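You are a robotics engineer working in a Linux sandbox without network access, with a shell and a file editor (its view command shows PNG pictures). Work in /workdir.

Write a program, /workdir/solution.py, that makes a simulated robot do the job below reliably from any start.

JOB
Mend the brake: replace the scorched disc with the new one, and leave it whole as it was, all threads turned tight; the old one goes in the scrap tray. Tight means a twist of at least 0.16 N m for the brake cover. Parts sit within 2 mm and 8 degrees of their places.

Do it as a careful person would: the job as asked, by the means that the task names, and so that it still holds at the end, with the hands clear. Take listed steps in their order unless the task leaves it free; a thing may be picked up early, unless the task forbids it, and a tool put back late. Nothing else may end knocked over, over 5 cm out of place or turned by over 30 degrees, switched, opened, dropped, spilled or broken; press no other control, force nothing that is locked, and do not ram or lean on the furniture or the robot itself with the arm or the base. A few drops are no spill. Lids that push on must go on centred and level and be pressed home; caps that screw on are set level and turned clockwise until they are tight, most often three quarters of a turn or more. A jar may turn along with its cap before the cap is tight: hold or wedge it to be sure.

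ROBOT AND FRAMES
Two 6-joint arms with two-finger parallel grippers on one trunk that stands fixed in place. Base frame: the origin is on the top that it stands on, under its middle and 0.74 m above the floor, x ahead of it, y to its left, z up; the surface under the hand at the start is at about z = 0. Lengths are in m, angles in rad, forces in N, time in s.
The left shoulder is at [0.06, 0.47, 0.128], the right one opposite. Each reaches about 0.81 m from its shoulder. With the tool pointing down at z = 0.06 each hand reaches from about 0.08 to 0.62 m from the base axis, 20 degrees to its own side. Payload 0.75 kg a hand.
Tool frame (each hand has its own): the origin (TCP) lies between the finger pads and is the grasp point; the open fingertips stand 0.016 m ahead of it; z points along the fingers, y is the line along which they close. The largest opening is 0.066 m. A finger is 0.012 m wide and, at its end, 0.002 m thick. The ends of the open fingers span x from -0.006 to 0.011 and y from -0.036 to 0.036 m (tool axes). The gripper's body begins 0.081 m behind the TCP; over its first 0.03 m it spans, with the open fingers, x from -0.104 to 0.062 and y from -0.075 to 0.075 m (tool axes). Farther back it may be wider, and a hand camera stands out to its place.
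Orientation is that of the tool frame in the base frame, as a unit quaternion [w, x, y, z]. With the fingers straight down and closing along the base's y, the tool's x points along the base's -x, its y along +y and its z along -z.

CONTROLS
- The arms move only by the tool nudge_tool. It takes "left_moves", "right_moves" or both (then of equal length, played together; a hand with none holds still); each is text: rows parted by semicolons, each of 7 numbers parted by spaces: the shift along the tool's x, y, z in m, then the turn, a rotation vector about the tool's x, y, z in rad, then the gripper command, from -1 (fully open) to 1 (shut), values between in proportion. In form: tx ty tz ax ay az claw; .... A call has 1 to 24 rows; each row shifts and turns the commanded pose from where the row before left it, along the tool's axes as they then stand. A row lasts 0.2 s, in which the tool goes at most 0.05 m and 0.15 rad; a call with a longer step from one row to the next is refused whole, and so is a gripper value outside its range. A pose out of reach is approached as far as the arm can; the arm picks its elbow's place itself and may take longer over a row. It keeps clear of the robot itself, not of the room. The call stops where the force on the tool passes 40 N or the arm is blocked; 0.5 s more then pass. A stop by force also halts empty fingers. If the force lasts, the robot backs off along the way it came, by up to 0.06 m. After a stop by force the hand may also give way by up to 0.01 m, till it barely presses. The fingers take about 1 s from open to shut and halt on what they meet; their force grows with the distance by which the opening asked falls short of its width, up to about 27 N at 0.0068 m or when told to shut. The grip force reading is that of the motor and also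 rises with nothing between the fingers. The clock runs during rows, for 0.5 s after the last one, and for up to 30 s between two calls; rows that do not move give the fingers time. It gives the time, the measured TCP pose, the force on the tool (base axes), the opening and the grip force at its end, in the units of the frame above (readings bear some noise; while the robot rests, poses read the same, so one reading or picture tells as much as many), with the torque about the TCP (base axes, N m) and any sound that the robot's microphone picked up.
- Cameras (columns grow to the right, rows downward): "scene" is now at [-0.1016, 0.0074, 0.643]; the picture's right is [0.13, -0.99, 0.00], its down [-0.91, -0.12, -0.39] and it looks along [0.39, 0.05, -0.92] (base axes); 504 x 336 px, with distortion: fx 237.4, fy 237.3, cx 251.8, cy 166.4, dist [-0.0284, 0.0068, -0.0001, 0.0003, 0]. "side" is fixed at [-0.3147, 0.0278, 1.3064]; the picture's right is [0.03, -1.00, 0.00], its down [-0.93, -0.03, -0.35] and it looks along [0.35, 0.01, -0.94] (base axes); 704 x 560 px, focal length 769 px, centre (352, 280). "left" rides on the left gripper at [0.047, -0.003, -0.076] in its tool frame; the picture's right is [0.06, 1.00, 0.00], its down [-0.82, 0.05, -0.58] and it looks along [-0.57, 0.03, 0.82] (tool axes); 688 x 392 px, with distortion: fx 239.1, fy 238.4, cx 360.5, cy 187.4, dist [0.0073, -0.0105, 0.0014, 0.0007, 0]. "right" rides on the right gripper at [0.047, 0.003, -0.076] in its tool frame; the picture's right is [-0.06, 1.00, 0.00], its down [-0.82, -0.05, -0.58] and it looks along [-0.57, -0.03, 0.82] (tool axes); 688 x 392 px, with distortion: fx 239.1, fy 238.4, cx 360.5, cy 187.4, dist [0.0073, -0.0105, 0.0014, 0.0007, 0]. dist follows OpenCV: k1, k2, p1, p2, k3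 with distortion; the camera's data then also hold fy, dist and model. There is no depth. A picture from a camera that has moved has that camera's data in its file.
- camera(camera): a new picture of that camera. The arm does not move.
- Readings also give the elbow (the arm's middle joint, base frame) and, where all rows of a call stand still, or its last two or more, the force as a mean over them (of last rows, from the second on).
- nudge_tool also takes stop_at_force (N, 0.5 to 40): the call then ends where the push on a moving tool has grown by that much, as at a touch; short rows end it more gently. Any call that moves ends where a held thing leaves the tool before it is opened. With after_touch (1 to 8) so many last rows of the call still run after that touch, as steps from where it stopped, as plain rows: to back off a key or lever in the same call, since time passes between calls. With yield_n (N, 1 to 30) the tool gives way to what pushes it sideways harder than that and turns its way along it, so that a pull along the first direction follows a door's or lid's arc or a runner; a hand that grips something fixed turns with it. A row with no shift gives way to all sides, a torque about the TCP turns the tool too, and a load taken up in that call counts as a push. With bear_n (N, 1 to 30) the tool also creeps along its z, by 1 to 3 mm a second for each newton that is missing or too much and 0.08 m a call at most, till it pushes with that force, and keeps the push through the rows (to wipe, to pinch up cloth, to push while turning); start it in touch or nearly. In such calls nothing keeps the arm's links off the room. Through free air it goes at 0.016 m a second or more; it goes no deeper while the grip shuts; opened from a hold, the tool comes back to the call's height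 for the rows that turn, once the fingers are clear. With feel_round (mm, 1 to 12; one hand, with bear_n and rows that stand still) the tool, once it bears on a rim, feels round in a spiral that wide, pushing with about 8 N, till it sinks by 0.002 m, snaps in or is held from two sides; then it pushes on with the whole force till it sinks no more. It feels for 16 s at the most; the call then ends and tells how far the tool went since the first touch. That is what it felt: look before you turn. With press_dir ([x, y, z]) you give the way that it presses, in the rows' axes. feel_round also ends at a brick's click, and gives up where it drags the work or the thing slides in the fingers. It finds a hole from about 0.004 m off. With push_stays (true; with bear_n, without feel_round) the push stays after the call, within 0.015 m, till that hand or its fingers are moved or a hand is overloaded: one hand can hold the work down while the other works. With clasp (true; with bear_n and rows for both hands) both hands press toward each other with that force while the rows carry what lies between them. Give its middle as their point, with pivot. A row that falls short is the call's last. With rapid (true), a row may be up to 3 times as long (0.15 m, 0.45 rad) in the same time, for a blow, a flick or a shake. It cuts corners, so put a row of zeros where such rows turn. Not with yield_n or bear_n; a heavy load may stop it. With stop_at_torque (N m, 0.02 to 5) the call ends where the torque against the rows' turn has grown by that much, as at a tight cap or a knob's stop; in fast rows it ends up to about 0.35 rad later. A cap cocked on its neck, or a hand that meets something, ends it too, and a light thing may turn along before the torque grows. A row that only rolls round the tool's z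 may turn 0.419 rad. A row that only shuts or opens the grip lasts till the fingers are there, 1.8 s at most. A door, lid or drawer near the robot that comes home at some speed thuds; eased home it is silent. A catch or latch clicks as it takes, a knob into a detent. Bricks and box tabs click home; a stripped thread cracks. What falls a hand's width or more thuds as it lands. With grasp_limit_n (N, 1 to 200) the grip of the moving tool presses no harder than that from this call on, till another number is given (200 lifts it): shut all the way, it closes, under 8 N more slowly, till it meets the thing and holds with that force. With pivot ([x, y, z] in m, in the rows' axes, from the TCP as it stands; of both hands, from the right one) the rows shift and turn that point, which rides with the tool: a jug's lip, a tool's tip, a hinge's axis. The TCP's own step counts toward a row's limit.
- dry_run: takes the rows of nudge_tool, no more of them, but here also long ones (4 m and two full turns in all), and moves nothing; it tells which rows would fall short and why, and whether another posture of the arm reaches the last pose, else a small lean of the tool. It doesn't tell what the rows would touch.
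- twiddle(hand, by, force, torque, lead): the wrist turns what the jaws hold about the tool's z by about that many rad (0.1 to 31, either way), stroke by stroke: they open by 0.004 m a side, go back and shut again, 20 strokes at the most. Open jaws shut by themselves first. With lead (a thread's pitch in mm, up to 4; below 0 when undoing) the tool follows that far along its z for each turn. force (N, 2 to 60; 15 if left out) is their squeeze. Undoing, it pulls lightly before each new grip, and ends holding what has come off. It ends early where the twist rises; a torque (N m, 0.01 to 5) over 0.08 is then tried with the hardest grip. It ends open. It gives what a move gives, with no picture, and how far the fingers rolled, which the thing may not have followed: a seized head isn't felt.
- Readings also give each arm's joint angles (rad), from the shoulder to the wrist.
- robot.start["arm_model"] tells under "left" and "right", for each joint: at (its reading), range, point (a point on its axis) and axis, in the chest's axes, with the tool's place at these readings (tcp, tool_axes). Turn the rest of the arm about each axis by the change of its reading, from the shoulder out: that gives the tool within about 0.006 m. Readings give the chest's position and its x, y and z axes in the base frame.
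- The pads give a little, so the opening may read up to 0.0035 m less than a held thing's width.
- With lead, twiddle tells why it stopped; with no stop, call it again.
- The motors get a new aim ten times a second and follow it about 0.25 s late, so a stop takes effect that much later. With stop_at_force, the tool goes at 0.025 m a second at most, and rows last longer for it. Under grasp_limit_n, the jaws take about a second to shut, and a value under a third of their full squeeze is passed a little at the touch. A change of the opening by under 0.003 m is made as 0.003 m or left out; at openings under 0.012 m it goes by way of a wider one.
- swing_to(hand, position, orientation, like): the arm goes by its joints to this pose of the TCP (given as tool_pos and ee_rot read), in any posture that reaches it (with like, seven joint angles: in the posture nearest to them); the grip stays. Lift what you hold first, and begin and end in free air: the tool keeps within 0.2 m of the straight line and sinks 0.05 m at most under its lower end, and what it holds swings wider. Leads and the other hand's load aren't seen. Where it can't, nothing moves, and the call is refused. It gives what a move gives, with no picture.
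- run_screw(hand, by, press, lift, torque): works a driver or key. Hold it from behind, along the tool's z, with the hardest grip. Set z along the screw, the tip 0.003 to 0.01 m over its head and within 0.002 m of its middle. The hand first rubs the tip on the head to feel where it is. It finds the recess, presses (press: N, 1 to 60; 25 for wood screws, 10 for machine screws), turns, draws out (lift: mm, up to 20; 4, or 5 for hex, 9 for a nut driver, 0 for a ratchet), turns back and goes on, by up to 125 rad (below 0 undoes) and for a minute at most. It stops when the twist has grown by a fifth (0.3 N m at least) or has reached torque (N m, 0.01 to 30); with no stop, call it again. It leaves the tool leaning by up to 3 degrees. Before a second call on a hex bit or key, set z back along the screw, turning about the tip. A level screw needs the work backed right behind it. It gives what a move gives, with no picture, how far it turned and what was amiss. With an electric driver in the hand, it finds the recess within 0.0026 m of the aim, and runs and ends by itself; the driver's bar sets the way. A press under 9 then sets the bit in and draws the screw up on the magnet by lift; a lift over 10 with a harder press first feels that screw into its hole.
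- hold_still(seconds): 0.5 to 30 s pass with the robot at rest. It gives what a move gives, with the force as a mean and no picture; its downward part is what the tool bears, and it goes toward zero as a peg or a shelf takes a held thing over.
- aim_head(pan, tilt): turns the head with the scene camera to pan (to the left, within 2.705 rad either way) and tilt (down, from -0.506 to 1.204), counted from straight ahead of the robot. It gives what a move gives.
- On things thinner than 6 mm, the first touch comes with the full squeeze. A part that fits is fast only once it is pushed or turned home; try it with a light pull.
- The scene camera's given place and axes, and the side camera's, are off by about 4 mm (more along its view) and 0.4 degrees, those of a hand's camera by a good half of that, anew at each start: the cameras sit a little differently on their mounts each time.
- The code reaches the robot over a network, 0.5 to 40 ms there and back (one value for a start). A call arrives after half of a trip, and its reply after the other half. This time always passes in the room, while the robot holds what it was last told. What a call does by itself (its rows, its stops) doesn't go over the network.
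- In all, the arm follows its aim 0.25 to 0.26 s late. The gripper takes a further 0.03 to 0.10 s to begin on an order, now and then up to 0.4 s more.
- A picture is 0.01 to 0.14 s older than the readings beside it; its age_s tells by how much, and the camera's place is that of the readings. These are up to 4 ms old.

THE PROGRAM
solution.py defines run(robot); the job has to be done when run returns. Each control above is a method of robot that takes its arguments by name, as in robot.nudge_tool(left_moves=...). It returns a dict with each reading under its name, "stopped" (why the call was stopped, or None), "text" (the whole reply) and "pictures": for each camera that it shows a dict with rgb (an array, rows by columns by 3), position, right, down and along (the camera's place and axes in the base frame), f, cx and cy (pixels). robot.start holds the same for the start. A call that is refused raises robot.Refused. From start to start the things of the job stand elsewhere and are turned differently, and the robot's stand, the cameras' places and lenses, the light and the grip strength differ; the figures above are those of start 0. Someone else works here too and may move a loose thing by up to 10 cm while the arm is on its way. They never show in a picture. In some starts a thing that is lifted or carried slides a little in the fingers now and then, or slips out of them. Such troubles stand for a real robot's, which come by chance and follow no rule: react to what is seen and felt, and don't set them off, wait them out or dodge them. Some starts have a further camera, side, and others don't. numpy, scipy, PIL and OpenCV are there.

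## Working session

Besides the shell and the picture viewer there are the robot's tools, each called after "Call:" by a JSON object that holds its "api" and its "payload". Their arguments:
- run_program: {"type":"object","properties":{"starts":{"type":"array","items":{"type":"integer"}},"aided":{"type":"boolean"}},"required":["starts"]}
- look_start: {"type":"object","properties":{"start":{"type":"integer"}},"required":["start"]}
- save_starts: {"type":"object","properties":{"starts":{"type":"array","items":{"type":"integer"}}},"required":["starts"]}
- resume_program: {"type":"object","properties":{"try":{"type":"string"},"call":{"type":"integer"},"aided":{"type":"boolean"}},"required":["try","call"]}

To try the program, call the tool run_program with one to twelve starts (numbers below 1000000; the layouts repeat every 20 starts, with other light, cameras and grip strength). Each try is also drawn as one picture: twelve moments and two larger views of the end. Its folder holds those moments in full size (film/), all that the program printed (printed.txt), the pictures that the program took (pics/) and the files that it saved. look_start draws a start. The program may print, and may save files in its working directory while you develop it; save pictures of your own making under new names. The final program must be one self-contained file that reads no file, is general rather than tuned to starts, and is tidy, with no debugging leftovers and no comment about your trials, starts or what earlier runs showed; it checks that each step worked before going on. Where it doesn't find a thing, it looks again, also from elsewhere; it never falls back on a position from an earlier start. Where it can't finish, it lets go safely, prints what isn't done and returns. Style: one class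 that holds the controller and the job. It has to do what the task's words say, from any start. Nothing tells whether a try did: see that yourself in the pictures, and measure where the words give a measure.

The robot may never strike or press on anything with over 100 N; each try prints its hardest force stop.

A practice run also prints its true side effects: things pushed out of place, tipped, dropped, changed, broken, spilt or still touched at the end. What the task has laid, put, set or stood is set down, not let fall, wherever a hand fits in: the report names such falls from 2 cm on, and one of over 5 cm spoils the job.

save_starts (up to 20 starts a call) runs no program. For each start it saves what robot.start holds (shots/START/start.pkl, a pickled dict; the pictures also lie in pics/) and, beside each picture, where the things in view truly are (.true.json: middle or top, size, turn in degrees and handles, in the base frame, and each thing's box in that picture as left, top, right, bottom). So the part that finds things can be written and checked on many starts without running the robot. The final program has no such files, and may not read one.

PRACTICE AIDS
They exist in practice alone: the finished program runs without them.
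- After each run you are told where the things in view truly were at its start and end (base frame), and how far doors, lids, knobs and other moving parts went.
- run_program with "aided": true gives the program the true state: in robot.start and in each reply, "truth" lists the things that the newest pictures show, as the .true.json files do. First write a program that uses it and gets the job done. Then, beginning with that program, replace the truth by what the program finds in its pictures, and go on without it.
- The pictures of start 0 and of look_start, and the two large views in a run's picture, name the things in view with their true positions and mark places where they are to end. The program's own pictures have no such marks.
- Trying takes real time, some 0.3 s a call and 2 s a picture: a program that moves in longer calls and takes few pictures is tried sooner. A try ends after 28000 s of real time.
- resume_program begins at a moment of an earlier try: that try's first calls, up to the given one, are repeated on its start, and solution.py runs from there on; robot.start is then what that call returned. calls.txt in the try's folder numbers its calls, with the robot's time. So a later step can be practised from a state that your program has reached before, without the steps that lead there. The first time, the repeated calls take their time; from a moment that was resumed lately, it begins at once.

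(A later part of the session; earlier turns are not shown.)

```bash
cd /workdir; cat src/0_doc.py src/a_vis.py
```

```text
"""Mends the brake: takes off its cover and magnet, puts the scorched disc in the scrap tray, fits the
new disc, and puts the magnet and the cover back, turning the cover tight.

Things are found by fitting simple solids to the edges in the pictures. The arms' readings are
corrected by the sight of the work from the hand, and every step is checked before the next."""
from types import SimpleNamespace
import cv2
import numpy as np
from scipy.spatial.transform import Rotation

inv = np.linalg.inv
MM = 1e-3
TABLE, METAL, DARK, RED, BLUE, ORANGE, BRASS, BURNT, YELLOW, GLOSS = range(10)
PAINT = np.array([[105, 135, 105], [150, 157, 172], [35, 35, 38], [175, 40, 45], [35, 75, 150],
                  [190, 115, 50], [190, 145, 60], [55, 47, 50], [205, 165, 30], [150, 157, 172]], float)
JOINTS = [0, 1, 3, 4, 5, 6]
SLACK = np.array([3, 11, 7, 1.5, 1, 1.5]) * 1e-3
ROLL_LIMIT = 3.0
BEND_LIMIT = 2.18
PITCHES = np.radians([-50, 40])
PAD = 0.009
OPENING = 0.066
SETBACKS = 24
PATIENCE = 2400
TIGHT = 0.5
LEAFLET_LEAN = np.radians(26)


def turn(vector):
    return Rotation.from_rotvec(np.asarray(vector, float)).as_matrix()


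def turn_of(matrix):
    return Rotation.from_matrix(matrix[:3, :3]).as_rotvec()


def pose(place=(0, 0, 0), axes=None):
    out = np.eye(4)
    out[:3, 3] = place
    if axes is not None:
        out[:3, :3] = axes
    return out


def moved(frame, step):
    return frame @ pose(step[:3], turn(step[3:]))


def step_between(a, b):
    d = inv(a) @ b
    return np.r_[d[:3, 3], turn_of(d)]


def carry(frame, points):
    return np.asarray(points, float) @ frame[:3, :3].T + frame[:3, 3]


def spread(shift, angle, about=None):
    """Covariance of a small step, given in a frame that lies at `about`."""
    cov = np.diag(np.r_[np.ones(3) * shift, np.ones(3) * angle] ** 2)
    if about is None:
        return cov
    adj = np.kron(np.eye(2), about[:3, :3])
    adj[:3, 3:] = np.cross(about[:3, 3], about[:3, :3].T).T
    return adj @ cov @ adj.T


def make_view(picture):
    rgb = picture["rgb"].astype(np.float32)
    red, green, blue = cv2.split(rgb)
    cloth = (green > 1.12 * red) & (green > 1.08 * blue) & (green > 45)
    if cloth.mean() > 0.03:
        rgb *= (PAINT[TABLE] / np.median(rgb[cloth], axis=0)).astype(np.float32)
    axes = np.array([picture["right"], picture["down"], picture["along"]]).T
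    return SimpleNamespace(
        rgb=rgb, soft=cv2.GaussianBlur(rgb, (0, 0), 0.6), hidden=np.zeros(rgb.shape[:2], np.uint8),
        focal=np.array([picture["f"], picture.get("fy", picture["f"])]),
        centre=np.array([picture["cx"], picture["cy"]]) - 0.5,
        dist=np.asarray(picture.get("dist", np.zeros(5)), float),
        pose=pose(picture["position"], Rotation.from_matrix(axes).as_matrix()))


def distort(view, xy):
    k1, k2, p1, p2, k3 = view.dist
    x, y = xy.T
    r2 = np.minimum(x * x + y * y, 3.5)
    gain = 1 + r2 * (k1 + r2 * (k2 + r2 * k3))
    return np.c_[x * gain + 2 * p1 * x * y + p2 * (r2 + 2 * x * x),
                 y * gain + 2 * p2 * x * y + p1 * (r2 + 2 * y * y)]


def project(view, points):
    return distort(view, points[:, :2] / np.maximum(points[:, 2:], 1e-3)) * view.focal + view.centre


def rays(view, pixels):
    wanted = (np.atleast_2d(pixels) - view.centre) / view.focal
    xy = wanted.copy()
    for _ in range(4):
        xy += wanted - distort(view, xy)
    return np.c_[xy, np.ones(len(xy))]


def sample(image, pixels):
    flat = pixels.reshape(len(pixels), -1, 2).astype(np.float32)
    out = cv2.remap(image, flat, None, cv2.INTER_LINEAR, borderMode=cv2.BORDER_REPLICATE)
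    return out.reshape(pixels.shape[:-1] + image.shape[2:])


def rod(paint, radius, low, high, x=0.0, y=0.0, weight=1.0):
    return SimpleNamespace(round=True, paint=paint, half=np.array([radius, radius]) * MM, low=low * MM,
                           high=high * MM, at=np.array([x, y]) * MM, weight=weight)


def block(paint, half_x, half_y, low, high, x=0.0, y=0.0, weight=1.0):
    """A box in mm; with no paint it is a cut through the first solid of its shape."""
    return SimpleNamespace(round=False, paint=paint, half=np.array([half_x, half_y]) * MM, low=low * MM,
                           high=high * MM, at=np.array([x, y]) * MM, weight=weight)


def outline(solid, eye, counts=None):
    """Points and directions along all lines that may bound the solid as seen from the eye."""
    if counts is None:
        counts = (int(np.clip(solid.half.sum() / 0.0016, 3 if solid.round else 6, 26)), int((solid.high - solid.low) / 0.003))
    per_side, upright = counts
    if solid.round:
        angle = (np.arange(4 * per_side) + 0.5) * np.pi / (2 * per_side)
        ring, way = np.c_[np.cos(angle), np.sin(angle)], np.c_[-np.sin(angle), np.cos(angle)]
        off = eye[:2] - solid.at
        angle = np.arctan2(off[1], off[0]) + np.array([-1, 1]) * np.arccos(
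            min(1.0, solid.half[0] / (np.linalg.norm(off) + 1e-9)))
        posts = np.c_[np.cos(angle), np.sin(angle)]
    else:
        posts = np.array([[1.0, 1], [-1, 1], [-1, -1], [1, -1]])
        sides = np.roll(posts, -1, 0) - posts
        share = 0.1 + 0.8 * (np.arange(per_side) + 0.5) / per_side
        ring = (posts[:, None] + sides[:, None] * share[:, None]).reshape(-1, 2)
        way = np.repeat(sides / 2, per_side, 0)
    levels = [solid.high] if solid.high - solid.low < 0.0003 else [solid.high, solid.low]
    points = [np.c_[ring * solid.half + solid.at, np.full(len(ring), z)] for z in levels]
    ways = [np.c_[way, np.zeros(len(way))]] * len(levels)
    for share in (np.arange(upright) + 0.5) / max(upright, 1):
        points.append(np.c_[posts * solid.half + solid.at, np.full(len(posts), solid.low + share * (solid.high - solid.low))])
        ways.append(np.tile([0, 0, 1.0], (len(posts), 1)))
    return np.vstack(points), np.vstack(ways), counts


def cast(bodies, directions):
    """Depth, number and paint of the first solid that each camera ray meets."""
    depth = np.full(len(directions), np.inf)
    which = np.full(len(directions), -1)
    paint = np.full(len(directions), TABLE)
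    number = 0
    for shape, frame in bodies:
        eye = inv(frame)[:3, 3]
        d = directions @ frame[:3, :3] + 1e-12
        flat = (d[:, :2] ** 2).sum(1)
        cuts = [solid for solid in shape if solid.paint is None]
        for solid in shape[:len(shape) - len(cuts)]:
            o = eye[:2] - solid.at
            a, b = (solid.low - eye[2]) / d[:, 2], (solid.high - eye[2]) / d[:, 2]
            enter, leave = np.minimum(a, b), np.maximum(a, b)
            if solid.round:
                mid = -(d[:, :2] @ o) / flat
                gap = mid ** 2 - (o @ o - solid.half[0] ** 2) / flat
                root = np.where(gap > 0, np.sqrt(np.abs(gap)), -1.0)
                enter, leave = np.maximum(enter, mid - root), np.minimum(leave, mid + root)
            else:
                a, b = (-solid.half - o) / d[:, :2], (solid.half - o) / d[:, :2]
                enter = np.maximum(enter, np.minimum(a, b).max(1))
                leave = np.minimum(leave, np.maximum(a, b).min(1))
            hit = (enter < leave) & (enter > 0) & (enter < depth)
            for cut in cuts if solid is shape[0] else ():
                ends = eye[:2] + np.stack([enter, leave])[..., None] * d[:, :2]
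                hit &= np.any(np.abs(ends - cut.at) > cut.half, axis=(0, 2))
            depth[hit], which[hit], paint[hit] = enter[hit], number, solid.paint
            number += 1
    return depth, which, paint


def contour(view, shape, frame, others=()):
    """The visible boundary points of a shape, with their picture normals and colour steps."""
    eye = inv(frame)[:3, 3]
    lines = [outline(solid, eye) for solid in shape]
    points, ways = np.vstack([x[0] for x in lines]), np.vstack([x[1] for x in lines])
    owner = np.concatenate([np.full(len(x[0]), i) for i, x in enumerate(lines)])
    weight = np.array([solid.weight for solid in shape])[owner]
    seen = carry(frame, points)
    pixels = project(view, seen)
    along = project(view, carry(frame, points + 1e-4 * ways)) - pixels
    size = np.linalg.norm(along, axis=1)
    normal = along[:, ::-1] * [1, -1] / (size[:, None] + 1e-12)
    height, width = view.hidden.shape
    keep = (weight > 0) & (seen[:, 2] > 0.02) & (size * seen[:, 2] > 0.35e-4 * view.focal[0])
    keep &= np.all((pixels > 2) & (pixels < [width - 3, height - 3]), axis=1)
    index = np.flatnonzero(keep)
    index = index[view.hidden[pixels[index, 1].astype(int), pixels[index, 0].astype(int)] == 0]
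    bodies = [(shape, frame)] + list(others)
    p, n, z = pixels[index], normal[index], seen[index, 2]
    probes = np.vstack([p - 0.15 * n, p + 0.15 * n, p - 1.3 * n, p + 1.3 * n])
    depth, which, paint = (a.reshape(4, -1) for a in cast(bodies, rays(view, probes)))
    own = which[:2] == np.array([0 if solid.paint is None else i for i, solid in enumerate(shape)])[owner[index]]
    good = (own[0] != own[1]) & (depth[:2].min(0) > z - 0.004) & (depth[2:].min(0) > z - 0.012)
    good &= (paint[0] == paint[2]) & (paint[1] == paint[3])
    good &= (paint[0] != paint[1]) | (paint[0] == METAL)
    index = index[good]
    return SimpleNamespace(index=index, owner=owner[index], points=points[index], pixels=pixels[index],
                           normal=normal[index], weight=weight[index], paints=paint[:2, good].T,
                           counts=[x[2] for x in lines])


def edge_cues(paints):
    """The colour direction in which each boundary shows: its change of hue, or of brightness if one
    side is dark."""
    step = PAINT[paints[:, 1]] - PAINT[paints[:, 0]]
    cues = np.stack([step - step.mean(1, keepdims=True), step], 1)
    shares = np.tile([1.0, 0.0], (len(paints), 1))
    shares[np.isin(paints, (DARK, BURNT)).any(1)] = 0.0, 0.4
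    shares[np.isin(paints, (TABLE, BURNT)).all(1)] = 0.8, 0.1
    cue = (cues * (shares / (np.linalg.norm(cues, axis=2) + 1e-9))[..., None]).sum(1)
    plain = paints[:, 0] == paints[:, 1]
    cue[plain] = 0.15
    return cue, plain


def edge_strength(view, edge, pixels):
    """How much the picture looks like each boundary at the pixels (points x tries x 2). A glossy face
    mirrors what is around it, so any change of colour counts at its rim."""
    n = edge.normal[:, None]
    t = n[..., ::-1] * [1, -1]
    step = sum(sample(view.soft, pixels + 0.6 * n + k * t) - sample(view.soft, pixels - 0.6 * n + k * t)
               for k in (-1, 0, 1)) / 3
    cue, plain = edge_cues(edge.paints)
    value = (step * cue[:, None]).sum(2)
    value = np.where(plain[:, None], np.abs(value), value)
    return np.where((edge.paints == GLOSS).any(1)[:, None], 0.3 * np.linalg.norm(step, axis=2), value)


def find_edges(view, edge, reach):
    offsets = np.arange(-reach - 0.5, reach + 0.75, 0.5)
    value = edge_strength(view, edge, edge.pixels[:, None] + edge.normal[:, None] * offsets[:, None])
    peak = (value[:, 1:-1] > value[:, :-2]) & (value[:, 1:-1] >= value[:, 2:])
    rank = np.where(peak, value[:, 1:-1], 0) * np.exp(-0.5 * (offsets[1:-1] / (0.8 * reach)) ** 2)
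    best = rank.argmax(1) + 1
    rows = np.arange(len(best))
    a, b, c = value[rows, best - 1], value[rows, best], value[rows, best + 1]
    offset = offsets[best] + 0.25 * np.clip((a - c) / np.minimum(a - 2 * b + c, -1e-6), -1, 1)
    trust = np.where(rank.max(1) > 0, np.clip((b - 1.5) / 4, 0, 1), 0)
    return edge.pixels + edge.normal * offset[:, None], trust


def best_shift(view, edge, reach):
    """The picture shift that lays the boundary best on the picture's edges, and its score."""
    grid = np.arange(-reach, reach + 1, 1.5)
    shifts = np.stack(np.meshgrid(grid, grid), -1).reshape(-1, 2)
    every = max(1, len(edge.pixels) // 160)
    few = SimpleNamespace(normal=edge.normal[::every], paints=edge.paints[::every])
    value = edge_strength(view, few, edge.pixels[::every, None] + shifts)
    score = np.clip(value / 6, 0, 1).mean(0)
    return shifts[score.argmax()], score.max()


def solve(view, frame, points, normal, found, weight, prior, cov, scale):
    """Robust Gauss-Newton steps that lay the points on the found edges."""
    stiff = inv(cov)
    for _ in range(4):
        pixels = project(view, carry(frame, points))
        miss = ((found - pixels) * normal).sum(1)
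        nudges = [np.tile(e, (len(points), 1)) for e in np.eye(3)] + [np.cross(e, points) for e in np.eye(3)]
        jac = np.stack([((project(view, carry(frame, points + 1e-5 * d)) - pixels) * normal).sum(1) / 1e-5
                        for d in nudges], 1)
        w = weight / (1 + (miss / scale) ** 2) ** 2 / (2 * scale) ** 2
        info = jac.T @ (jac * w[:, None]) + stiff
        frame = moved(frame, np.linalg.solve(info, jac.T @ (w * miss) + stiff @ step_between(frame, prior)))
    return frame, inv(info), miss


def track(view, shape, prior, cov, others=(), search=0, start=None, reaches=(6, 4, 3, 2, 2)):
    """Fit the pose of a shape in the camera's frame; `score` is the share of its boundary seen."""
    frame = prior if start is None else start
    out = SimpleNamespace(pose=frame, cov=cov, score=0.0, count=0)
    for reach in ([0] if search else []) + list(reaches):
        edge = contour(view, shape, frame, others)
        if len(edge.points) < 12:
            return out
        if reach:
            found, trust = find_edges(view, edge, reach)
        else:
            found, trust = edge.pixels + best_shift(view, edge, search)[0], 1.0
        frame, after, miss = solve(view, frame, edge.points, edge.normal, found, trust * edge.weight,
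                                   prior, cov, 0.45 * reach if reach else search / 4)
    good = trust * (np.abs(miss) < 1.0)
    return SimpleNamespace(pose=frame, cov=after, score=np.average(good, weights=edge.weight),
                           count=good.sum(), edge=edge, found=found, trust=trust, miss=miss)


def score_of(fit):
    return fit.score


def finger_lines(width, side):
    """Start, direction and length of the three edges that outline a fingertip, in the tool frame."""
    half = width / 2
    flip = np.array([1, side, 1])
    inner, outer = np.array([-0.001, half, 0.016]) * flip, np.array([0.0081, half + 0.0044, 0.016]) * flip
    return ((inner, np.array([1.0, 0, 0]), 0.009), (outer, np.array([0.176, 0.531, -1]) * flip, 0.025),
            (inner, np.array([-0.268, 0.051, -1]) * flip, 0.035))


def hide_fingers(view, tool, width):
    height, columns = view.hidden.shape
    for side in (-1, 1):
        tip, back, face = finger_lines(width, side)
        corners = [back[0] + back[1] * back[2], back[0], tip[0] + tip[1] * tip[2], face[0],
                   face[0] + face[1] * 0.066]
        px = project(view, carry(tool, corners))
        rim = columns * (side > 0)
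        polygon = np.vstack([px, [px[-1, 0], height], [rim, height], [rim, px[0, 1] - 12], px[0] - [0, 8]])
        cv2.fillPoly(view.hidden, [np.round(polygon).astype(np.int32)], 1)
    view.hidden = cv2.dilate(view.hidden, cv2.getStructuringElement(cv2.MORPH_ELLIPSE, (9, 9)))


def fit_fingers(view, tool, width):
    """The tool's pose in the camera's frame, from the outline of the empty fingers."""
    points, ways = [], []
    for side in (-1, 1):
        for (start, way, length), sign in zip(finger_lines(width, side), (1, 1, -1)):
            shares = np.linspace(0.15, 0.85, 12)
            points.append(start + np.outer(shares * length, way))
            ways.append(np.tile(way * sign * side, (len(shares), 1)))
    points, ways = np.vstack(points), np.vstack(ways)
    frame = tool
    for reach in (16, 10, 6, 3, 2):
        pixels = project(view, carry(frame, points))
        normal = (project(view, carry(frame, points + 1e-4 * ways)) - pixels)[:, ::-1] * [1, -1]
        normal /= np.linalg.norm(normal, axis=1, keepdims=True)
        edge = SimpleNamespace(pixels=pixels, normal=normal, paints=np.tile([DARK, TABLE], (len(points), 1)))
        found, trust = find_edges(view, edge, reach)
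        frame, _, miss = solve(view, frame, points, normal, found, trust, tool, spread(0.003, 0.001), 0.45 * reach)
    return frame, np.mean(trust * (np.abs(miss) < 1))
```

```bash
cd /workdir; cat src/b_things.py
```

```text
# The things of the job

def level(spot):
    """The upright frame at x, y, z and yaw."""
    return pose(spot[:3], turn([0, 0, spot[3]]))


def yaw_of(frame):
    return np.arctan2(frame[1, 0], frame[0, 0])


def lean_of(frame):
    return np.arccos(np.clip(frame[2, 2], -1, 1))


def wrap(angle, period=2 * np.pi):
    return (angle + period / 2) % period - period / 2


def thing(name, shape, bulk, paint, radius, height, **more):
    return SimpleNamespace(name=name, shape=shape, bulk=bulk or [rod(paint, radius, 0, height)], paint=paint,
                           radius=radius * MM, height=height * MM, pose=None, site="table", **more)


def pinch(width, height, aside=0.0, slants=(0, 86)):
    """A way to take a part: the jaws' reading on it, the pads' place over its foot and off its axis,
    in mm, and the range of degrees by which the fingers may come in off its top."""
    return SimpleNamespace(width=width * MM, height=height * MM, aside=aside * MM, slants=np.radians(slants))


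def part(name, shape, tipped, paint, radius, height, top, under, side, seat, slack, entry, period=0.0, key=None):
    """A part shows as `shape` while it stands and as `tipped` otherwise. It is taken by its `top`, or
    from `under` where it lies upside down; on its side it leans by `side` degrees. On the brake its foot
    lies at `seat` or up to `slack` higher; it passes over all at the first height of `entry` and is
    closely guided from the second on. Its slots repeat every `period`, and `key` is the ring on which
    they show: radius, height, angle and half angle."""
    return thing(name, shape, None, paint, radius, height, tipped=tipped, top=top, under=under,
                 side=np.radians(side), steady=np.arctan(2 * radius / height) - 0.35, hold=top.height + PAD,
                 seat=seat * MM, slack=slack * MM, entry=np.array(entry) * MM, period=period, key=key)


def housing_shape():
    shape = [block(METAL, 60, 70, 8.6, 8.65), block(DARK, 44, 44, 8.65, 46, weight=0),
             block(METAL, 45.3, 45.3, 46, 54, weight=0.2), block(DARK, 13.8, 11.6, 12, 39.8, y=-51.6, weight=0.3),
             rod(METAL, 33.4, 54, 60, weight=0.3), block(METAL, 6, 6, 60, 73.3, weight=0.3)]
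    for i in (-1, 1):
        shape.append(rod(METAL, 2.4, 60, 80, x=27.7 * i, weight=0.2))
        for j in (-1, 1):
            for x, y, low, high, head, socket in ((48.25, 58.3, 8.65, 12.75, 3.8, 1.5),
                                                  (38.25, 38.25, 54, 56.9, 3.2, 1.1)):
                shape += [rod(METAL, head, low, high, i * x, j * y, weight=0),
                          rod(DARK, socket, high, high + 0.05, i * x, j * y)]
    return shape


def make_things():
    housing = [block(METAL, 60, 70, 0, 13), block(METAL, 46, 55, 0, 57, y=-9), rod(METAL, 33, 0, 60),
               block(METAL, 31, 7, 0, 80)]
    walls = [wall for i in (-1, 1) for wall in (block(YELLOW, 70, 3, 0, 28, y=47 * i), block(YELLOW, 3, 50, 0, 28, x=67 * i))]
    sheet = [block(METAL, 60, 212, 0, 300, x=60)]
    cover = [rod(RED, 36.87, 0.6, 44.65), rod(RED, 21.1, 44.65, 63.35)]
    coil = rod(BLUE, 21.95, 6.4, 27.5)
    slots = [block(None, 3.85, 2.9, 6.3, 6.45, x=28.55 * i, weight=3) for i in (-1, 1)]
    old = [rod(BURNT, 23, 0.3, 3.65), rod(BURNT, 12.5, 3.65, 20.4)]
    new = [rod(ORANGE, 23, 0.6, 3.6), rod(ORANGE, 12.6, 3.6, 20.6), rod(BRASS, 12.6, 20.6, 20.65, weight=0.5)]
    return [
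        thing("brake", housing_shape(), housing, METAL, 90, 80),
        thing("tray", [block(YELLOW, 69, 49, 2, 28)], walls, YELLOW, 66, 28,
              period=np.pi, key=None),
        thing("leaflet", sheet, sheet, METAL, 0, 0),
        part("cover", cover, cover + [rod(DARK, 33.2, 0.5, 0.55)],
             RED, 37, 64, pinch(42.5, 58.5), pinch(3, 7, 35, (125, 180)), 90, 54, 9, (93, 72)),
        part("magnet", [rod(METAL, 32.3, 6.35, 6.4), coil, rod(DARK, 13.6, 27.5, 27.55, weight=0.5), *slots],
             [rod(GLOSS, 32.3, 0.4, 6.4), coil, rod(GLOSS, 21.95, 27.5, 27.55),
              rod(DARK, 13.6, 27.55, 27.6, weight=0.5), rod(DARK, 13.6, 0.3, 0.35)],
             BLUE, 32.5, 28, pinch(43.5, 18), pinch(20, 3, 22, (135, 180)), 116, 65, 2, (82, 82),
             np.pi, (28.5 * MM, 6.4 * MM, 0.0, 0.1)),
        part("scorched disc", old, old, BURNT, 23, 21, pinch(23.7, 14), pinch(44.5, 2, 0, (75, 180)), 121, 61, 2, (80, 74)),
        part("new disc", new + [block(DARK, 6.3, 6.3, 20.65, 20.7, weight=2)],
             new + [rod(BRASS, 12.6, 0.5, 0.55, weight=0.5)],
             ORANGE, 23, 21, pinch(23.7, 14), pinch(44.5, 2, 0, (75, 180)), 121, 61, 2, (80, 74),
             np.pi / 2, (7.4 * MM, 20.7 * MM, np.pi / 4, 0.23))]


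def rims(item):
    """Points around the edges of a part's two main rounds."""
    angle = np.arange(8) * np.pi / 4
    return np.vstack([np.c_[np.cos(angle), np.sin(angle), np.ones(8)] * [*solid.half, z]
                      for solid in item.tipped[:2] for z in (solid.low, solid.high)])


def lowest(item, frame):
    return carry(frame, rims(item))[:, 2].min()


def paint_mask(view, paint):
    red, green, blue = cv2.split(view.soft)
    if paint == TABLE:
        mask = (green > 1.1 * red) & (green > 1.06 * blue) & (green > 45)
    elif paint == RED:
        mask = (red > 1.9 * green) & (red > 1.7 * blue) & (green < 1.3 * blue) & (red > 45)
    elif paint == BLUE:
        mask = (blue > 1.7 * red) & (blue > 1.25 * green) & (blue > 50)
    elif paint == BURNT:
        mask = (np.maximum(green, blue) < 85) & (green < 1.12 * red) & (red < np.maximum(1.5 * blue + 12, 65))
    else:
        mask = (red > 1.05 * green) & (green > 1.4 * blue) & (red > 1.8 * blue) & (red > 70)
    return (mask & (view.hidden == 0)).astype(np.uint8)


def on_plane(view, pixels, height):
    """Where the rays of the pixels meet a level plane; rays that don't fall end far away."""
    ways = rays(view, pixels) @ view.pose[:3, :3].T
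    return view.pose[:3, 3] + ways * ((height - view.pose[2, 3]) / np.minimum(ways[:, 2:], -0.05))


def patches(view, mask, height):
    """Each patch of the mask as its outline on a level plane, with its area there."""
    found = []
    for line in cv2.findContours(mask, cv2.RETR_EXTERNAL, cv2.CHAIN_APPROX_NONE)[0]:
        if len(line) >= 14:
            hull = cv2.convexHull(on_plane(view, line[:, 0].astype(float), height)[:, :2].astype(np.float32))
            found.append((hull[:, 0], cv2.contourArea(hull)))
    return found


def find_leaflet(view):
    """The frame of the leaflet's leaning face, at the middle of its foot."""
    red, green, blue = cv2.split(view.soft)
    paper = ((np.minimum(red, green) > 165) & (red > 0.98 * blue) & (green < 1.06 * red)).astype(np.uint8)
    paper = cv2.morphologyEx(paper, cv2.MORPH_CLOSE, np.ones((3, 3), np.uint8))
    sheets = [(area, hull) for hull, area in patches(view, paper, 0.0)
              if area > 0.04 and 0.1 < hull[:, 0].min() < 0.7]
    if not sheets:
        return None
    hull = max(sheets, key=lambda sheet: sheet[0])[1]
    corners = cv2.approxPolyDP(hull, 0.015, True)[:, 0].astype(float)
    ends = np.stack([corners, np.roll(corners, -1, 0)], 1)
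    sides = ends[:, 1] - ends[:, 0]
    across = (np.abs(sides[:, 1]) > 0.2) & (np.abs(sides[:, 1]) > np.abs(sides[:, 0]))
    if not across.any():
        return None
    foot = np.argmin(np.where(across, ends[:, :, 0].mean(1), np.inf))
    yaw = -np.arctan(sides[foot, 0] / sides[foot, 1])
    return level([*ends[foot].mean(0), 0, yaw]) @ pose(axes=turn([0, LEAFLET_LEAN, 0]))


def key_turn(view, item, frame):
    """The turn about its axis that lays a part's slots on the dark places of the picture."""
    radius, height, phase, half = item.key
    angle = np.radians(np.arange(360.0))
    ring = carry(frame, np.c_[radius * np.cos(angle), radius * np.sin(angle), np.full(360, height)])
    pixels = project(view, ring)
    shown = cast([(item.shape, frame)], ring / ring[:, 2:])[0] > ring[:, 2] - 0.002
    shown &= sample(view.hidden, pixels)[:] == 0
    light = np.where(shown, np.log(sample(view.soft, pixels).mean(1) + 10), np.nan)
    flank = int(round(np.degrees(1.8 * half)))
    dip = np.nan_to_num(np.minimum(np.roll(light, flank), np.roll(light, -flank)) - light).clip(0)
    dip = dip.reshape(round(2 * np.pi / item.period), -1).sum(0)
    dip = sum(np.roll(dip, k) for k in range(-flank // 2 + 1, flank // 2 + 1))
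    return wrap(angle[dip.argmax()] - phase, item.period)


def gap_to(solid, points):
    """Signed distance of the points from a solid."""
    flat = np.abs(points[:, :2] - solid.at)
    flat = np.hypot(*flat.T)[:, None] - solid.half[0] if solid.round else flat - solid.half
    gaps = np.c_[flat, points[:, 2] - solid.high]
    return np.linalg.norm(gaps.clip(0), axis=1) + gaps.max(1).clip(max=0)


def hand_balls(width):
    """Centres and radii of balls that fill the hand, in the tool frame."""
    balls = [[0, side * (width / 2 + out), z, size] for side in (-1, 1)
             for out, z, size in ((0.002, 0.011, 0.006), (0.007, -0.002, 0.009), (0.012, -0.02, 0.015),
                                  (0.016, -0.042, 0.022), (0.016, -0.066, 0.024))]
    balls += [[x, y, -0.096, 0.015] for x in (-0.089, -0.045, 0.0, 0.047) for y in (-0.06, 0, 0.06)]
    return np.array(balls + [[0.052, 0, -0.085, 0.02], [0, 0, -0.14, 0.04], [0, 0, -0.2, 0.045]])


# Kinematics

def make_arm(start, name):
    model = start["arm_model"][name]
    chest = pose(start["chest position"], np.array(start["chest axes"]).T)
    points = carry(chest, np.array(model["point"])[JOINTS])
    axes = np.array(model["axis"])[JOINTS] @ chest[:3, :3].T
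    home = chest @ pose(model["tcp"], Rotation.from_matrix(np.array(model["tool_axes"]).T).as_matrix())
    links = np.linalg.norm(np.diff([points[1], points[2], points[4], home[:3, 3]], axis=0), axis=1)
    return SimpleNamespace(
        name=name, side=np.sign(points[0, 1]), rest=np.array(model["at"])[JOINTS], points=points, home=home,
        axes=axes / np.linalg.norm(axes, axis=1, keepdims=True), span=links[0] + links[1], hand=links[2],
        play=np.zeros(6), strain=np.zeros(6), claw=-1.0, mount=None, shift=np.zeros(3), twist=np.eye(3),
        at_brake=None, load=None, grip=None, pinch=None, square=False, misses=[])


def forward(arm, joints):
    """The tool's pose and its Jacobian."""
    frame, points, axes = np.eye(4), [], []
    for axis, point, angle in zip(arm.axes, arm.points, joints - arm.rest):
        axes.append(frame[:3, :3] @ axis)
        points.append(carry(frame, point))
        spin = turn(axis * angle)
        frame = frame @ pose(point - spin @ point, spin)
    frame = frame @ arm.home
    return frame, np.vstack([np.cross(axes, frame[:3, 3] - np.array(points)).T, np.transpose(axes)])


def inverse(arm, target, joints):
    joints = np.array(joints, float)
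    for _ in range(30):
        frame, jac = forward(arm, joints)
        miss = np.r_[target[:3, 3] - frame[:3, 3], turn_of(target[:3, :3] @ frame[:3, :3].T)]
        if np.abs(miss).max() < 1e-6:
            break
        step = np.linalg.solve(jac.T @ jac + 1e-5 * np.eye(6), jac.T @ miss)
        joints += step * min(1.0, 0.4 / np.abs(step).max())
    return joints


def spots_of(place, yaw, pitch=0.0):
    """Hand spots: the TCP's x, y and z, the yaw, and the pitch about the line along which the fingers
    close. At a pitch of 0 they point down; over 0 the wrist leans toward the yaw's heading."""
    return np.stack(np.broadcast_arrays(*np.moveaxis(np.asarray(place, float), -1, 0), yaw, pitch), -1)


def hand_at(spots):
    """The tool's pose at a hand spot, or at each of many."""
    frames = np.tile(np.eye(4), spots.shape[:-1] + (1, 1))
    frames[..., :3, :3] = Rotation.from_euler("ZY", spots[..., 3:] + [0, np.pi]).as_matrix()
    frames[..., :3, 3] = spots[..., :3]
    return frames


def least_lean(slant):
    """How near to upright the hand can turn a part that sits in it at this slant."""
    return np.abs(slant + np.clip(-slant, *PITCHES))


def drawn_back(spots, length):
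    return spots_of(spots[..., :3] - length * hand_at(spots)[..., :3, 2], spots[..., 3], spots[..., 4])


def reach_left(arm, spots):
    """How far hand spots are from the limits of reach and of the wrist's bend and roll, in m."""
    axes = hand_at(spots)[:, :3, :3]
    off = spots[:, :3] - arm.hand * axes[:, :, 2] - arm.points[1]
    flat, far, bearing = np.hypot(*off[:, :2].T), np.linalg.norm(off, axis=1), np.arctan2(off[:, 1], off[:, 0])
    slope = np.arctan2(off[:, 2], flat) - np.arccos(np.minimum(far / arm.span, 1))
    x, y, z = np.einsum("nij,in->jn", axes, [np.cos(bearing), np.sin(bearing), np.tan(slope)] * np.cos(slope))
    roll, bend = spots[:, 3] - bearing, np.arccos(z.clip(-1, 1))
    roll += wrap(np.arctan2(-y, -x) - roll)
    angle = np.min([ROLL_LIMIT - np.abs(roll), BEND_LIMIT - bend, bend - 0.3], axis=0)
    return np.min([arm.span - far, flat - 0.14, angle * 0.25], axis=0)
```

```bash
cd /workdir; cat src/c_job.py
```

```text
class BrakeMender:
    """Steers both arms by what their cameras see, and does the job with them."""

    def __init__(self, robot):
        self.robot = robot
        self.readings = robot.start
        self.arms = [make_arm(robot.start, name) for name in ("left", "right")]
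        self.things = make_things()
        self.brake, self.tray, self.leaflet, self.cover, self.magnet, self.old_disc, self.new_disc = self.things
        self.stack = [self.old_disc, self.magnet, self.cover]
        self.tight = False
        self.overview = None
        self.fixtures = [rod(DARK, 52, 0, 35), rod(DARK, 35, 0, 160), block(DARK, 150, 30, 0, 600, x=-180)]
        for arm in self.arms:
            x, y = arm.points[0, :2] / MM
            self.fixtures += [rod(DARK, 115, 0, 30, x, y), rod(DARK, 70, 0, 170, x, y)]

    # Readings

    def call(self, control, **arguments):
        self.readings = getattr(self.robot, control)(**arguments)
        return self.readings["stopped"]

    def read(self, arm, what):
        return np.array(self.readings[f"{arm.name}_{what}"])

    def read_pose(self, arm):
        spin = Rotation.from_quat(np.roll(self.read(arm, "ee_rot"), -1))
        return pose(self.read(arm, "tool_pos"), spin.as_matrix())

    def joints(self, arm):
        return inverse(arm, self.read_pose(arm), self.read(arm, "joint angles")[JOINTS])

    def tool(self, arm):
        """The tool's true pose: the reading, corrected by what the hand's camera last showed."""
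        read = self.read_pose(arm)
        return pose(read[:3, 3] + arm.shift, arm.twist @ read[:3, :3])

    def spot(self, arm):
        """The hand's spot; its yaw counts whole turns of the wrist."""
        tool, angles = self.tool(arm), self.read(arm, "joint angles")
        rough = arm.side * (angles[6] - angles[0])
        yaw = rough + wrap(np.arctan2(-tool[0, 1], tool[1, 1]) - rough)
        return spots_of(tool[:3, 3], yaw, np.arctan2(tool[2, 0], -tool[2, 2]))

    def holds(self, arm):
        return abs(self.read(arm, "width") - arm.pinch.width) < 0.0035

    # Motion

    def send(self, arm, rows, **options):
        """Play rows on one hand; returns why it was stopped, if it was."""
        text = ";".join(" ".join(f"{value:.6f}" for value in (*row, arm.claw)) for row in rows)
        stopped = self.call("nudge_tool", **{f"{arm.name}_moves": text}, **options)
        if stopped:
            arm.play, arm.strain = np.zeros(6), np.zeros(6)
        if arm.load is not None:
            item = arm.load
            item.pose = self.tool(arm) @ arm.grip
            if not self.holds(arm):
                arm.load = None
                self.lose(item)
                raise RuntimeError(f"the {item.name} left the fingers")
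        return stopped

    def shift_joints(self, arm, change, pace=0.03):
        """Move the commanded pose in a straight line by as much as this change of the joints does,
        and keep count of how far each joint trails its command."""
        before = self.joints(arm)
        aim = before + arm.play
        step = step_between(forward(arm, aim)[0], forward(arm, aim + change)[0])
        length = np.linalg.norm(step[:3])
        count = int(min(23, np.ceil(max(length / pace, np.linalg.norm(step[3:]) / 0.13, 1))))
        rows = [np.r_[turn(-step[3:] * i / count) @ step[:3], step[3:]] / count for i in range(count)]
        stopped = self.send(arm, rows + [np.zeros(6)])
        if stopped:
            raise RuntimeError(f"the {arm.name} arm was stopped: {stopped}")
        after = self.joints(arm)
        if length > 0.05:
            lag = (after - inverse(arm, moved(self.read_pose(arm), -rows[-1]), after)).clip(-SLACK, SLACK)
        else:
            lag = aim + change - after
        arm.play = lag.clip(-SLACK, SLACK)
        arm.strain += lag - arm.play

    def move(self, arm, target, pace=0.03):
        """One move toward a true pose. Each joint that has to turn is also sent through the slack
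        that its friction leaves."""
        now = self.joints(arm)
        miss = inverse(arm, pose(target[:3, 3] - arm.shift, arm.twist.T @ target[:3, :3]), now) - now
        lever = np.maximum(np.linalg.norm(forward(arm, now)[1][:3], axis=0), 0.08)
        wanted = np.where(np.abs(miss) * lever > 0.0003, miss + np.sign(miss) * SLACK,
                          arm.play.clip(-0.6 * SLACK, 0.6 * SLACK))
        self.shift_joints(arm, wanted - arm.play, pace)

    def strain(self, arm):
        """How far the command has run ahead of a tool that is held back, in base axes."""
        return forward(arm, self.joints(arm))[1][:3] @ arm.strain

    def relax(self, arm):
        """Take the command back to the tool, so that it neither pushes nor springs."""
        change, arm.play, arm.strain = -(arm.play + arm.strain), arm.play + arm.strain, np.zeros(6)
        self.shift_joints(arm, change)
        arm.strain = np.zeros(6)

    def settle(self, arm, target, within):
        """Bring the tool to a true pose, or as near as its friction lets it come."""
        for _ in range(10):
            arm.strain = np.zeros(6)
            miss = step_between(target, self.tool(arm))
            if np.hypot(*miss[:2]) < within and abs(miss[2]) < within + 0.0006 and np.abs(miss[3:]).max() < 0.012:
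                return
            self.move(arm, target, 0.006)
            force = self.read(arm, "wrist_force")
            if np.linalg.norm(self.strain(arm)) > 0.004 and (force[2] > 13 or np.linalg.norm(force) > 22):
                self.relax(arm)
                raise RuntimeError(f"the {arm.name} hand met something")
        miss = step_between(target, self.tool(arm))
        if np.linalg.norm(miss[:3]) > 0.006 or np.linalg.norm(miss[3:]) > 0.1:
            raise RuntimeError(f"the {arm.name} hand doesn't get to its place")

    def lower(self, arm, target, press, free=np.inf):
        """Go down toward a pose in short steps until the tool bears on something, with `press` N at
        most; tells whether it does. After `free` m the work guides the tool, which is no longer steered."""
        arm.strain = np.zeros(6)
        top = self.tool(arm)[2, 3]
        for _ in range(40):
            tool = self.tool(arm)
            if tool[2, 3] < target[2, 3]:
                return False
            goal = (target if top - tool[2, 3] < free else tool).copy()
            goal[2, 3] = tool[2, 3] - 0.003
            self.move(arm, goal)
            sinks = tool[2, 3] - self.tool(arm)[2, 3] > 0.0018
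            if sinks:
                arm.strain = np.zeros(6)
            if self.read(arm, "wrist_force")[2] > press + 4 * sinks or self.strain(arm)[2] < -0.004:
                return True
        return True

    def rise(self, arm, height, steps=1):
        """Go straight up by that much."""
        start = self.tool(arm)
        for share in np.arange(1, steps + 1) / steps:
            self.move(arm, pose([0, 0, height * share]) @ start, 0.012)

    def roll(self, arm, angle, pace=0.4, **options):
        """Turn the hand counterclockwise, as seen from above; tells whether it was stopped."""
        count = int(np.ceil(abs(angle) / pace))
        for done in range(0, count, 24):
            if self.send(arm, [[0, 0, 0, 0, 0, -angle / count]] * min(24, count - done), **options):
                return True
        return False

    def set_jaws(self, arm, width):
        arm.claw = float(np.clip(1 - 2 * width / OPENING, -1, 1))
        self.send(arm, np.zeros((1, 6)))

    def gaps(self, points, skip):
        """The distance of each point from the nearest thing or fixed part of the robot."""
        bodies = [(item.bulk, item.pose) for item in self.things
                  if item.pose is not None and item.site not in ("lost", "tray") and item not in skip]
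        return np.min([gap_to(solid, carry(inv(frame), points))
                       for bulk, frame in bodies + [(self.fixtures, np.eye(4))] for solid in bulk], axis=0)

    def room(self, arm, spots, skip=(), width=0.0):
        """For each hand spot, the least gap to the things around, to the table and to the arm's limits."""
        balls = hand_balls(width or self.read(arm, "width") + 0.012 * (arm.load is not None))
        if arm.load is not None:
            balls = np.vstack([balls, np.c_[carry(arm.grip, rims(arm.load)), np.zeros(32)]])
        points = spots[:, None, :3] + balls[:, :3] @ hand_at(spots)[:, :3, :3].transpose(0, 2, 1)
        gaps = self.gaps(points.reshape(-1, 3), [arm.load, *skip]).reshape(len(spots), -1)
        gaps = np.minimum(gaps, points[..., 2] + np.where(balls[:, 2] > -0.05, 0.035, 0.01)) - balls[:, 3]
        return np.minimum(gaps.min(1), reach_left(arm, spots) + 0.015)

    def travel(self, arm, goal):
        """Go to a hand spot by the straight or once bent path that keeps clearest of things and limits."""
        start = self.spot(arm)
        top, way = max(start[2], goal[2]), goal - start
        bends = [start + way / 2]
        for wide in (False, True):
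            if wide:
                bends += [np.r_[start[:2] + way[:2] * share + off, z, start[3] + way[3] * turned, 0]
                          for share in (0, 0.5, 1) for off in ((0, 0), (0.06, 0), (-0.06, 0), (0, 0.06 * arm.side))
                          for z in (goal[2], top, top + 0.025, top + 0.06) for turned in (0, 0.5, 1)]
            via = np.array(bends)[:, None]
            shares = np.linspace(0.1, 1, 10)[:, None]
            paths = np.concatenate([start + (via - start) * shares, via + (goal - via) * shares], 1)
            tight = (0.025 - self.room(arm, paths.reshape(-1, 5))).clip(0).reshape(len(paths), -1)
            if tight.max() == 0:
                break
        steps = np.diff(paths, axis=1, prepend=np.tile(start, (len(paths), 1, 1))) * [1, 1, 1, 0.05, 0.05]
        best = np.argmin(np.linalg.norm(steps, axis=2).sum(1) + 300 * (tight ** 2).sum(1))
        for corner in [bends[best]] * bool(best) + [goal]:
            yaw, pitch = np.abs(corner - start)[3:]
            count = int(yaw / 2.6 + yaw * pitch) + 1
            for share in np.arange(1, count + 1) / count:
                self.move(arm, hand_at(start + (corner - start) * share))
            start = corner
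        arm.strain = np.zeros(6)

    def stand_by(self, arm):
        goal = spots_of([*arm.points[0, :2] + [0.11, -0.14 * arm.side], 0.22], 0.0)
        if np.abs(self.spot(arm) - goal).max() > 0.04:
            self.travel(arm, goal)

    # Sight

    def picture(self, camera):
        return make_view(self.robot.camera(camera=camera)["pictures"][camera])

    def look(self, arm):
        """A picture from the hand; what the hand holds is measured in it anew."""
        view = self.picture(arm.name)
        hide_fingers(view, arm.mount, self.read(arm, "width"))
        view.pose = self.tool(arm) @ inv(arm.mount)
        if arm.load not in (None, self.old_disc):
            self.measure_load(arm, view)
        return view

    def measure_load(self, arm, view):
        """Fit the held part, which may have slid or turned in the fingers."""
        item = arm.load
        pads = pose([0, 0, item.hold - 0.008])
        best = self.fit(view, item, item.pose, spread(0.001, 0.015, pads))
        if best.score < 0.9:
            loose = self.fit(view, item, item.pose, spread(0.004, [0.12, 0.12, 0.01], pads), 20)
            best = loose if loose.score > best.score + 0.02 else best
            frame, least = best.pose, best.score + 0.04
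            for spin in np.radians(np.arange(-30, 31, 5)) if item.period else ():
                fit = self.fit(view, item, frame @ level([0, 0, 0, spin]), spread(0.001, [0.015, 0.015, 0.03], pads))
                best = fit if fit.score > max(least, best.score) else best
        if best.score > 0.5:
            item.pose, arm.grip = best.pose, inv(self.tool(arm)) @ best.pose
        else:
            self.send(arm, np.zeros((1, 6)))

    def fit(self, view, item, frame, cov, search=0, start=None):
        """Fit a thing to the picture near a pose. The brake is fitted with its uppermost part."""
        shape, apart = item.shape if lean_of(frame) < 0.4 else item.tipped, [item, self.leaflet]
        if item is self.brake:
            apart += self.stack
            for top in self.stack[-1:]:
                height = top.seat if top.pose is None else top.pose[2, 3]
                weight = 0.5 * (abs(height - top.seat) < 0.0007)
                shape = shape + [SimpleNamespace(**{**vars(solid), "low": solid.low + height, "high": solid.high + height,
                                                    "weight": solid.weight * weight})
                                 for solid in top.shape if solid.paint is not None]
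        to_camera = inv(view.pose)
        others = [(other.shape, to_camera @ other.pose) for other in self.things if other.pose is not None
                  and other.site != "lost" and other not in apart and np.hypot(*(other.pose - frame)[:2, 3]) < 0.16]
        fit = track(view, shape, to_camera @ frame, cov, others, search, to_camera @ (frame if start is None else start),
                    reaches=(10, 7, 5, 3, 2, 2) if search > 12 else (5, 4, 3, 2, 2))
        fit.pose = view.pose @ fit.pose
        return fit

    def correct(self, arm, view, change):
        """Take up that the hand truly lies elsewhere than was thought."""
        tool, read = change @ self.tool(arm), self.read_pose(arm)
        arm.shift, arm.twist = tool[:3, 3] - read[:3, 3], tool[:3, :3] @ read[:3, :3].T
        view.pose = change @ view.pose
        if arm.load is not None:
            arm.load.pose = tool @ arm.grip

    def sight_brake(self, arm):
        """Find the hand's true pose from the sight of the brake, on which a lost part may lie."""
        view = self.look(arm)
        masks = [cv2.dilate(paint_mask(view, item.paint), np.ones((7, 7)))
                 for item in (self.cover, self.magnet) if item.site == "lost"]
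        bare = SimpleNamespace(**{**vars(view), "hidden": np.max([view.hidden, *masks], axis=0)})
        wrist = inv(self.brake.pose) @ self.tool(arm) @ pose([0, 0, -0.1])
        best = SimpleNamespace(score=0.0, pose=self.brake.pose)
        if arm.at_brake is not None:
            best = self.fit(bare, self.brake, self.brake.pose, spread(0.002, 0.015, wrist), 6)
        draws = np.random.default_rng(0).multivariate_normal(
            np.zeros(6), spread([0, 0, 0.004], [0.035, 0.035, 0.06], pose([0, 0, 0.055])), 30)
        for count, draw in enumerate(draws):
            if best.score > 0.8 - 0.004 * count:
                break
            near = count % 3 == 2
            start = moved(best.pose if near else self.brake.pose, draw * min(count, 1))
            fit = self.fit(bare, self.brake, self.brake.pose, spread(0.008, 0.06, wrist), 14 if near else 54 + count, start)
            agreed = min(fit.score, best.score) > 0.62 and np.abs(fit.pose - best.pose)[:3, 3].max() < 0.0015
            best = max(fit, best, key=score_of)
            if agreed:
                break
        if best.score < 0.6:
            raise RuntimeError("the brake isn't seen where it was")
        self.correct(arm, view, self.brake.pose @ inv(best.pose))
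        arm.at_brake = (arm.shift, arm.twist)
        return view

    def sight_seated(self, view, item):
        """Measure how high a part lies on the brake; tells whether it lies there centred and level."""
        frame = self.brake.pose @ pose([0, 0, item.pose[2, 3]])
        fit = self.fit(view, item, frame, spread([0.0006, 0.0006, 0.004], [0.006, 0.006, 0.03]), 9)
        off = step_between(self.brake.pose, fit.pose)
        if fit.score < 0.6 or np.hypot(*off[:2]) > 0.003 or lean_of(fit.pose) > 0.06:
            return False
        item.pose = self.brake.pose @ pose(off[:3])
        return True

    def sight_scrap(self, view):
        """Tells whether the scorched disc is seen in the tray."""
        item = self.old_disc
        for hull, area in patches(view, paint_mask(view, BURNT), item.height / 2):
            place = np.r_[cv2.minAreaRect(hull)[0], 0.004]
            inside = np.all(np.abs(carry(inv(self.tray.pose), place)[:2]) < self.tray.shape[0].half - 0.012)
            if inside and 0.6 < np.sqrt(area / np.pi) / item.radius < 1.6:
                item.pose, item.site = pose(place), "tray"
        return item.site == "tray"

    def open_to_view(self, place):
        """Tells whether a place lies in reach and not on or behind the leaflet."""
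        behind = self.leaflet.pose is not None and np.all(
            np.abs(carry(inv(self.leaflet.pose), [*place[:2], 0]) - [0.3, 0, 0])[:2] < [0.3, 0.24])
        return not behind and -0.25 < place[0] < 0.65 and abs(place[1]) < 0.6

    def candidates(self, view, item):
        """Upright poses for the patches that have a thing's colour and about its size."""
        found = []
        for hull, area in patches(view, paint_mask(view, item.paint), item.height / 2):
            (x, y), (long, short), angle = cv2.minAreaRect(hull)
            if 0.45 < np.sqrt(area / np.pi) / item.radius < 1.7 and self.open_to_view([x, y]):
                found.append(level([x, y, 0, np.radians(angle + 90 * (short > long))]))
        return found

    def clues(self, view, item):
        """Where a lost part may be: patches of its colour, and anything unknown on the table."""
        own = paint_mask(view, item.paint)
        if item.paint == BURNT:
            rows, columns = np.nonzero(own)
            housing = [(self.brake.shape, inv(view.pose) @ self.brake.pose)]
            own[rows, columns] = cast(housing, rays(view, np.c_[columns, rows]))[2] != DARK
        found = []
        for mask, least, apart in ((own, 0.2, -0.05), (1 - (paint_mask(view, TABLE) | view.hidden), 0.55, 0.01)):
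            for hull, area in patches(view, cv2.morphologyEx(mask, cv2.MORPH_OPEN, np.ones((3, 3))), item.height / 2):
                place, size = np.r_[cv2.minAreaRect(hull)[0], item.height / 2], np.sqrt(area / np.pi) / item.radius
                if least < size < 2.6 and self.open_to_view(place) and self.gaps(place[None], [item])[0] > apart:
                    found.append((abs(np.log(size)), place))
        places = [place for _, place in sorted(found, key=lambda clue: clue[0])]
        return [place for i, place in enumerate(places)
                if all(np.linalg.norm(place - other) > 0.012 for other in places[:i])]

    def fit_standing(self, view, item, frame, rise=0.0):
        """Fit a thing that stands level, from the hand; `rise` is the doubt about its height."""
        cov = spread([0.012, 0.012, rise], [0.0, 0.0, 0.2 * (item is self.tray) + 0.002])
        cov += spread(0.004, 0.025, inv(frame) @ view.pose)
        fit = max((self.fit(view, item, frame, cov, search) for search in (24, 0)), key=score_of)
        if item.key is not None and fit.score > 0.3 and frame[2, 2] > 0:
            spin = pose(axes=turn([0, 0, key_turn(view, item, inv(view.pose) @ fit.pose)]))
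            fit = self.fit(view, item, fit.pose @ spin, spread(0.003, [0.025, 0.025, 0.05]))
        return fit

    def find_standing(self, view, item):
        """The best fit of a thing that stands on the table: near its last place, else anywhere in view."""
        best = SimpleNamespace(score=0.0)
        for frame in [item.pose] + self.candidates(view, item):
            best = max(best, self.fit_standing(view, item, frame), key=score_of)
            if best.score > 0.8:
                break
        return best

    def find_fallen(self, view, item):
        """The best fit of a part that may lie any way up, on the table or on the brake."""
        centre = pose([0, 0, item.height / 2])
        loose = spread(0.012, [0.3, 0.3, 0.001], centre)
        starts = []
        for place in self.clues(view, item)[:4]:
            pixel = project(view, carry(inv(view.pose), place[None]))
            by_brake = np.hypot(*(on_plane(view, pixel, 0.05)[0] - self.brake.pose[:3, 3])[:2]) < 0.1
            for floor in (0.0, 0.065)[:1 + by_brake]:
                for lean in (0.0, np.pi, 1.57, 2.1, 0.5, 2.6, 1.05)[:4 + 3 * by_brake]:
                    for heading in np.arange(8 if lean % np.pi else 1) * np.pi / 4:
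                        frame = pose(axes=turn([0, 0, heading]) @ turn([0, lean, 0])) @ inv(centre)
                        frame = pose(on_plane(view, pixel, floor - lowest(item, frame))[0]) @ frame
                        starts.append((frame, lean % np.pi == 0, 0.2 * floor))
        fits = [self.fit_standing(view, item, frame, rise) for frame, flat, rise in starts if flat]
        if item.site == "askew":
            fits.append(self.fit(view, item, item.pose, spread(0.005, [0.05, 0.05, 0.001], centre), 16))
        if max(map(score_of, fits), default=0) < 0.85:
            fits += [self.fit(view, item, frame, loose, 16) for frame, flat, _ in starts if not flat]
        return max(fits, key=lambda fit: self.merit(item, fit), default=SimpleNamespace(score=0.0))

    def merit(self, item, fit):
        """How likely a fit is the true one: it lies on many edges, and rests on the table or the brake."""
        gap = lowest(item, fit.pose)
        if np.hypot(*(fit.pose - self.brake.pose)[:2, 3]) < 0.1:
            gap -= np.clip(gap, 0, 0.09)
        return fit.score + 0.15 * np.log(fit.count + 1) - 15 * max(abs(gap) - 0.005, 0)

    def sight_loose(self, arm, item):
        """Measure a loose thing from the hand; tells whether it was seen."""
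        view = self.look(arm)
        fit = self.find_standing(view, item) if item.site == "table" else None
        if item is self.tray:
            if fit.score > 0.45:
                item.pose = level([*fit.pose[:2, 3], 0, yaw_of(fit.pose)])
            return fit.score > 0.45
        if fit is None or fit.score < 0.6 or lean_of(fit.pose) > 0.16:
            fit = self.find_fallen(view, item)
        if fit.score < 0.6 or fit.count < 45:
            return False
        item.pose, item.site = fit.pose, "askew"
        if lean_of(fit.pose) < 0.16 and fit.pose[2, 3] < 0.035:
            item.pose, item.site = level([*fit.pose[:2, 3], 0, yaw_of(fit.pose)]), "table"
            self.correct(arm, view, item.pose @ inv(fit.pose))
        return True

    def overviews(self):
        """Pictures from the head in several directions, with both hands out of its way."""
        for pan, tilt in ((0, 1.15), (0.35, 1.2), (-0.35, 1.2), (0, 0.9)):
            for arm in self.arms:
                self.stand_by(arm)
            self.call("aim_head", pan=pan, tilt=tilt)
            view = self.picture("scene")
            self.overview = self.overview or view
            yield view

    def survey(self, wanted):
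        """Find things with the head's camera."""
        for view in self.overviews():
            wanted = [item for item in wanted if not self.find_from_head(view, item)]
            if not wanted:
                return
        raise RuntimeError(f"the {wanted[0].name} isn't to be seen")

    def find_from_head(self, view, item):
        if item is self.leaflet:
            item.pose = find_leaflet(view)
            return item.pose is not None
        if item is self.brake:
            fits = []
            for hull, area in patches(view, paint_mask(view, RED), 0.09):
                if 0.028 < np.sqrt(area / np.pi) < 0.06:
                    cov = spread([0.01, 0.01, 0.003], [0.002, 0.002, 0.15])
                    fits += [self.fit(view, item, level([*cv2.minAreaRect(hull)[0], 0, yaw]), cov)
                             for yaw in np.arange(-np.pi, 3.1, np.pi / 8)]
        else:
            cov = spread([0.012, 0.012, 0.003], [0.003, 0.003, 0.2 * (item is self.tray) + 0.004])
            fits = [self.fit(view, item, frame, cov, 4) for frame in self.candidates(view, item)]
        fit = max(fits, key=score_of, default=SimpleNamespace(score=0.0))
        if fit.score > 0.55:
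            item.pose, item.site = level([*fit.pose[:2, 3], 0, yaw_of(fit.pose)]), "table"
        return fit.score > 0.55
```

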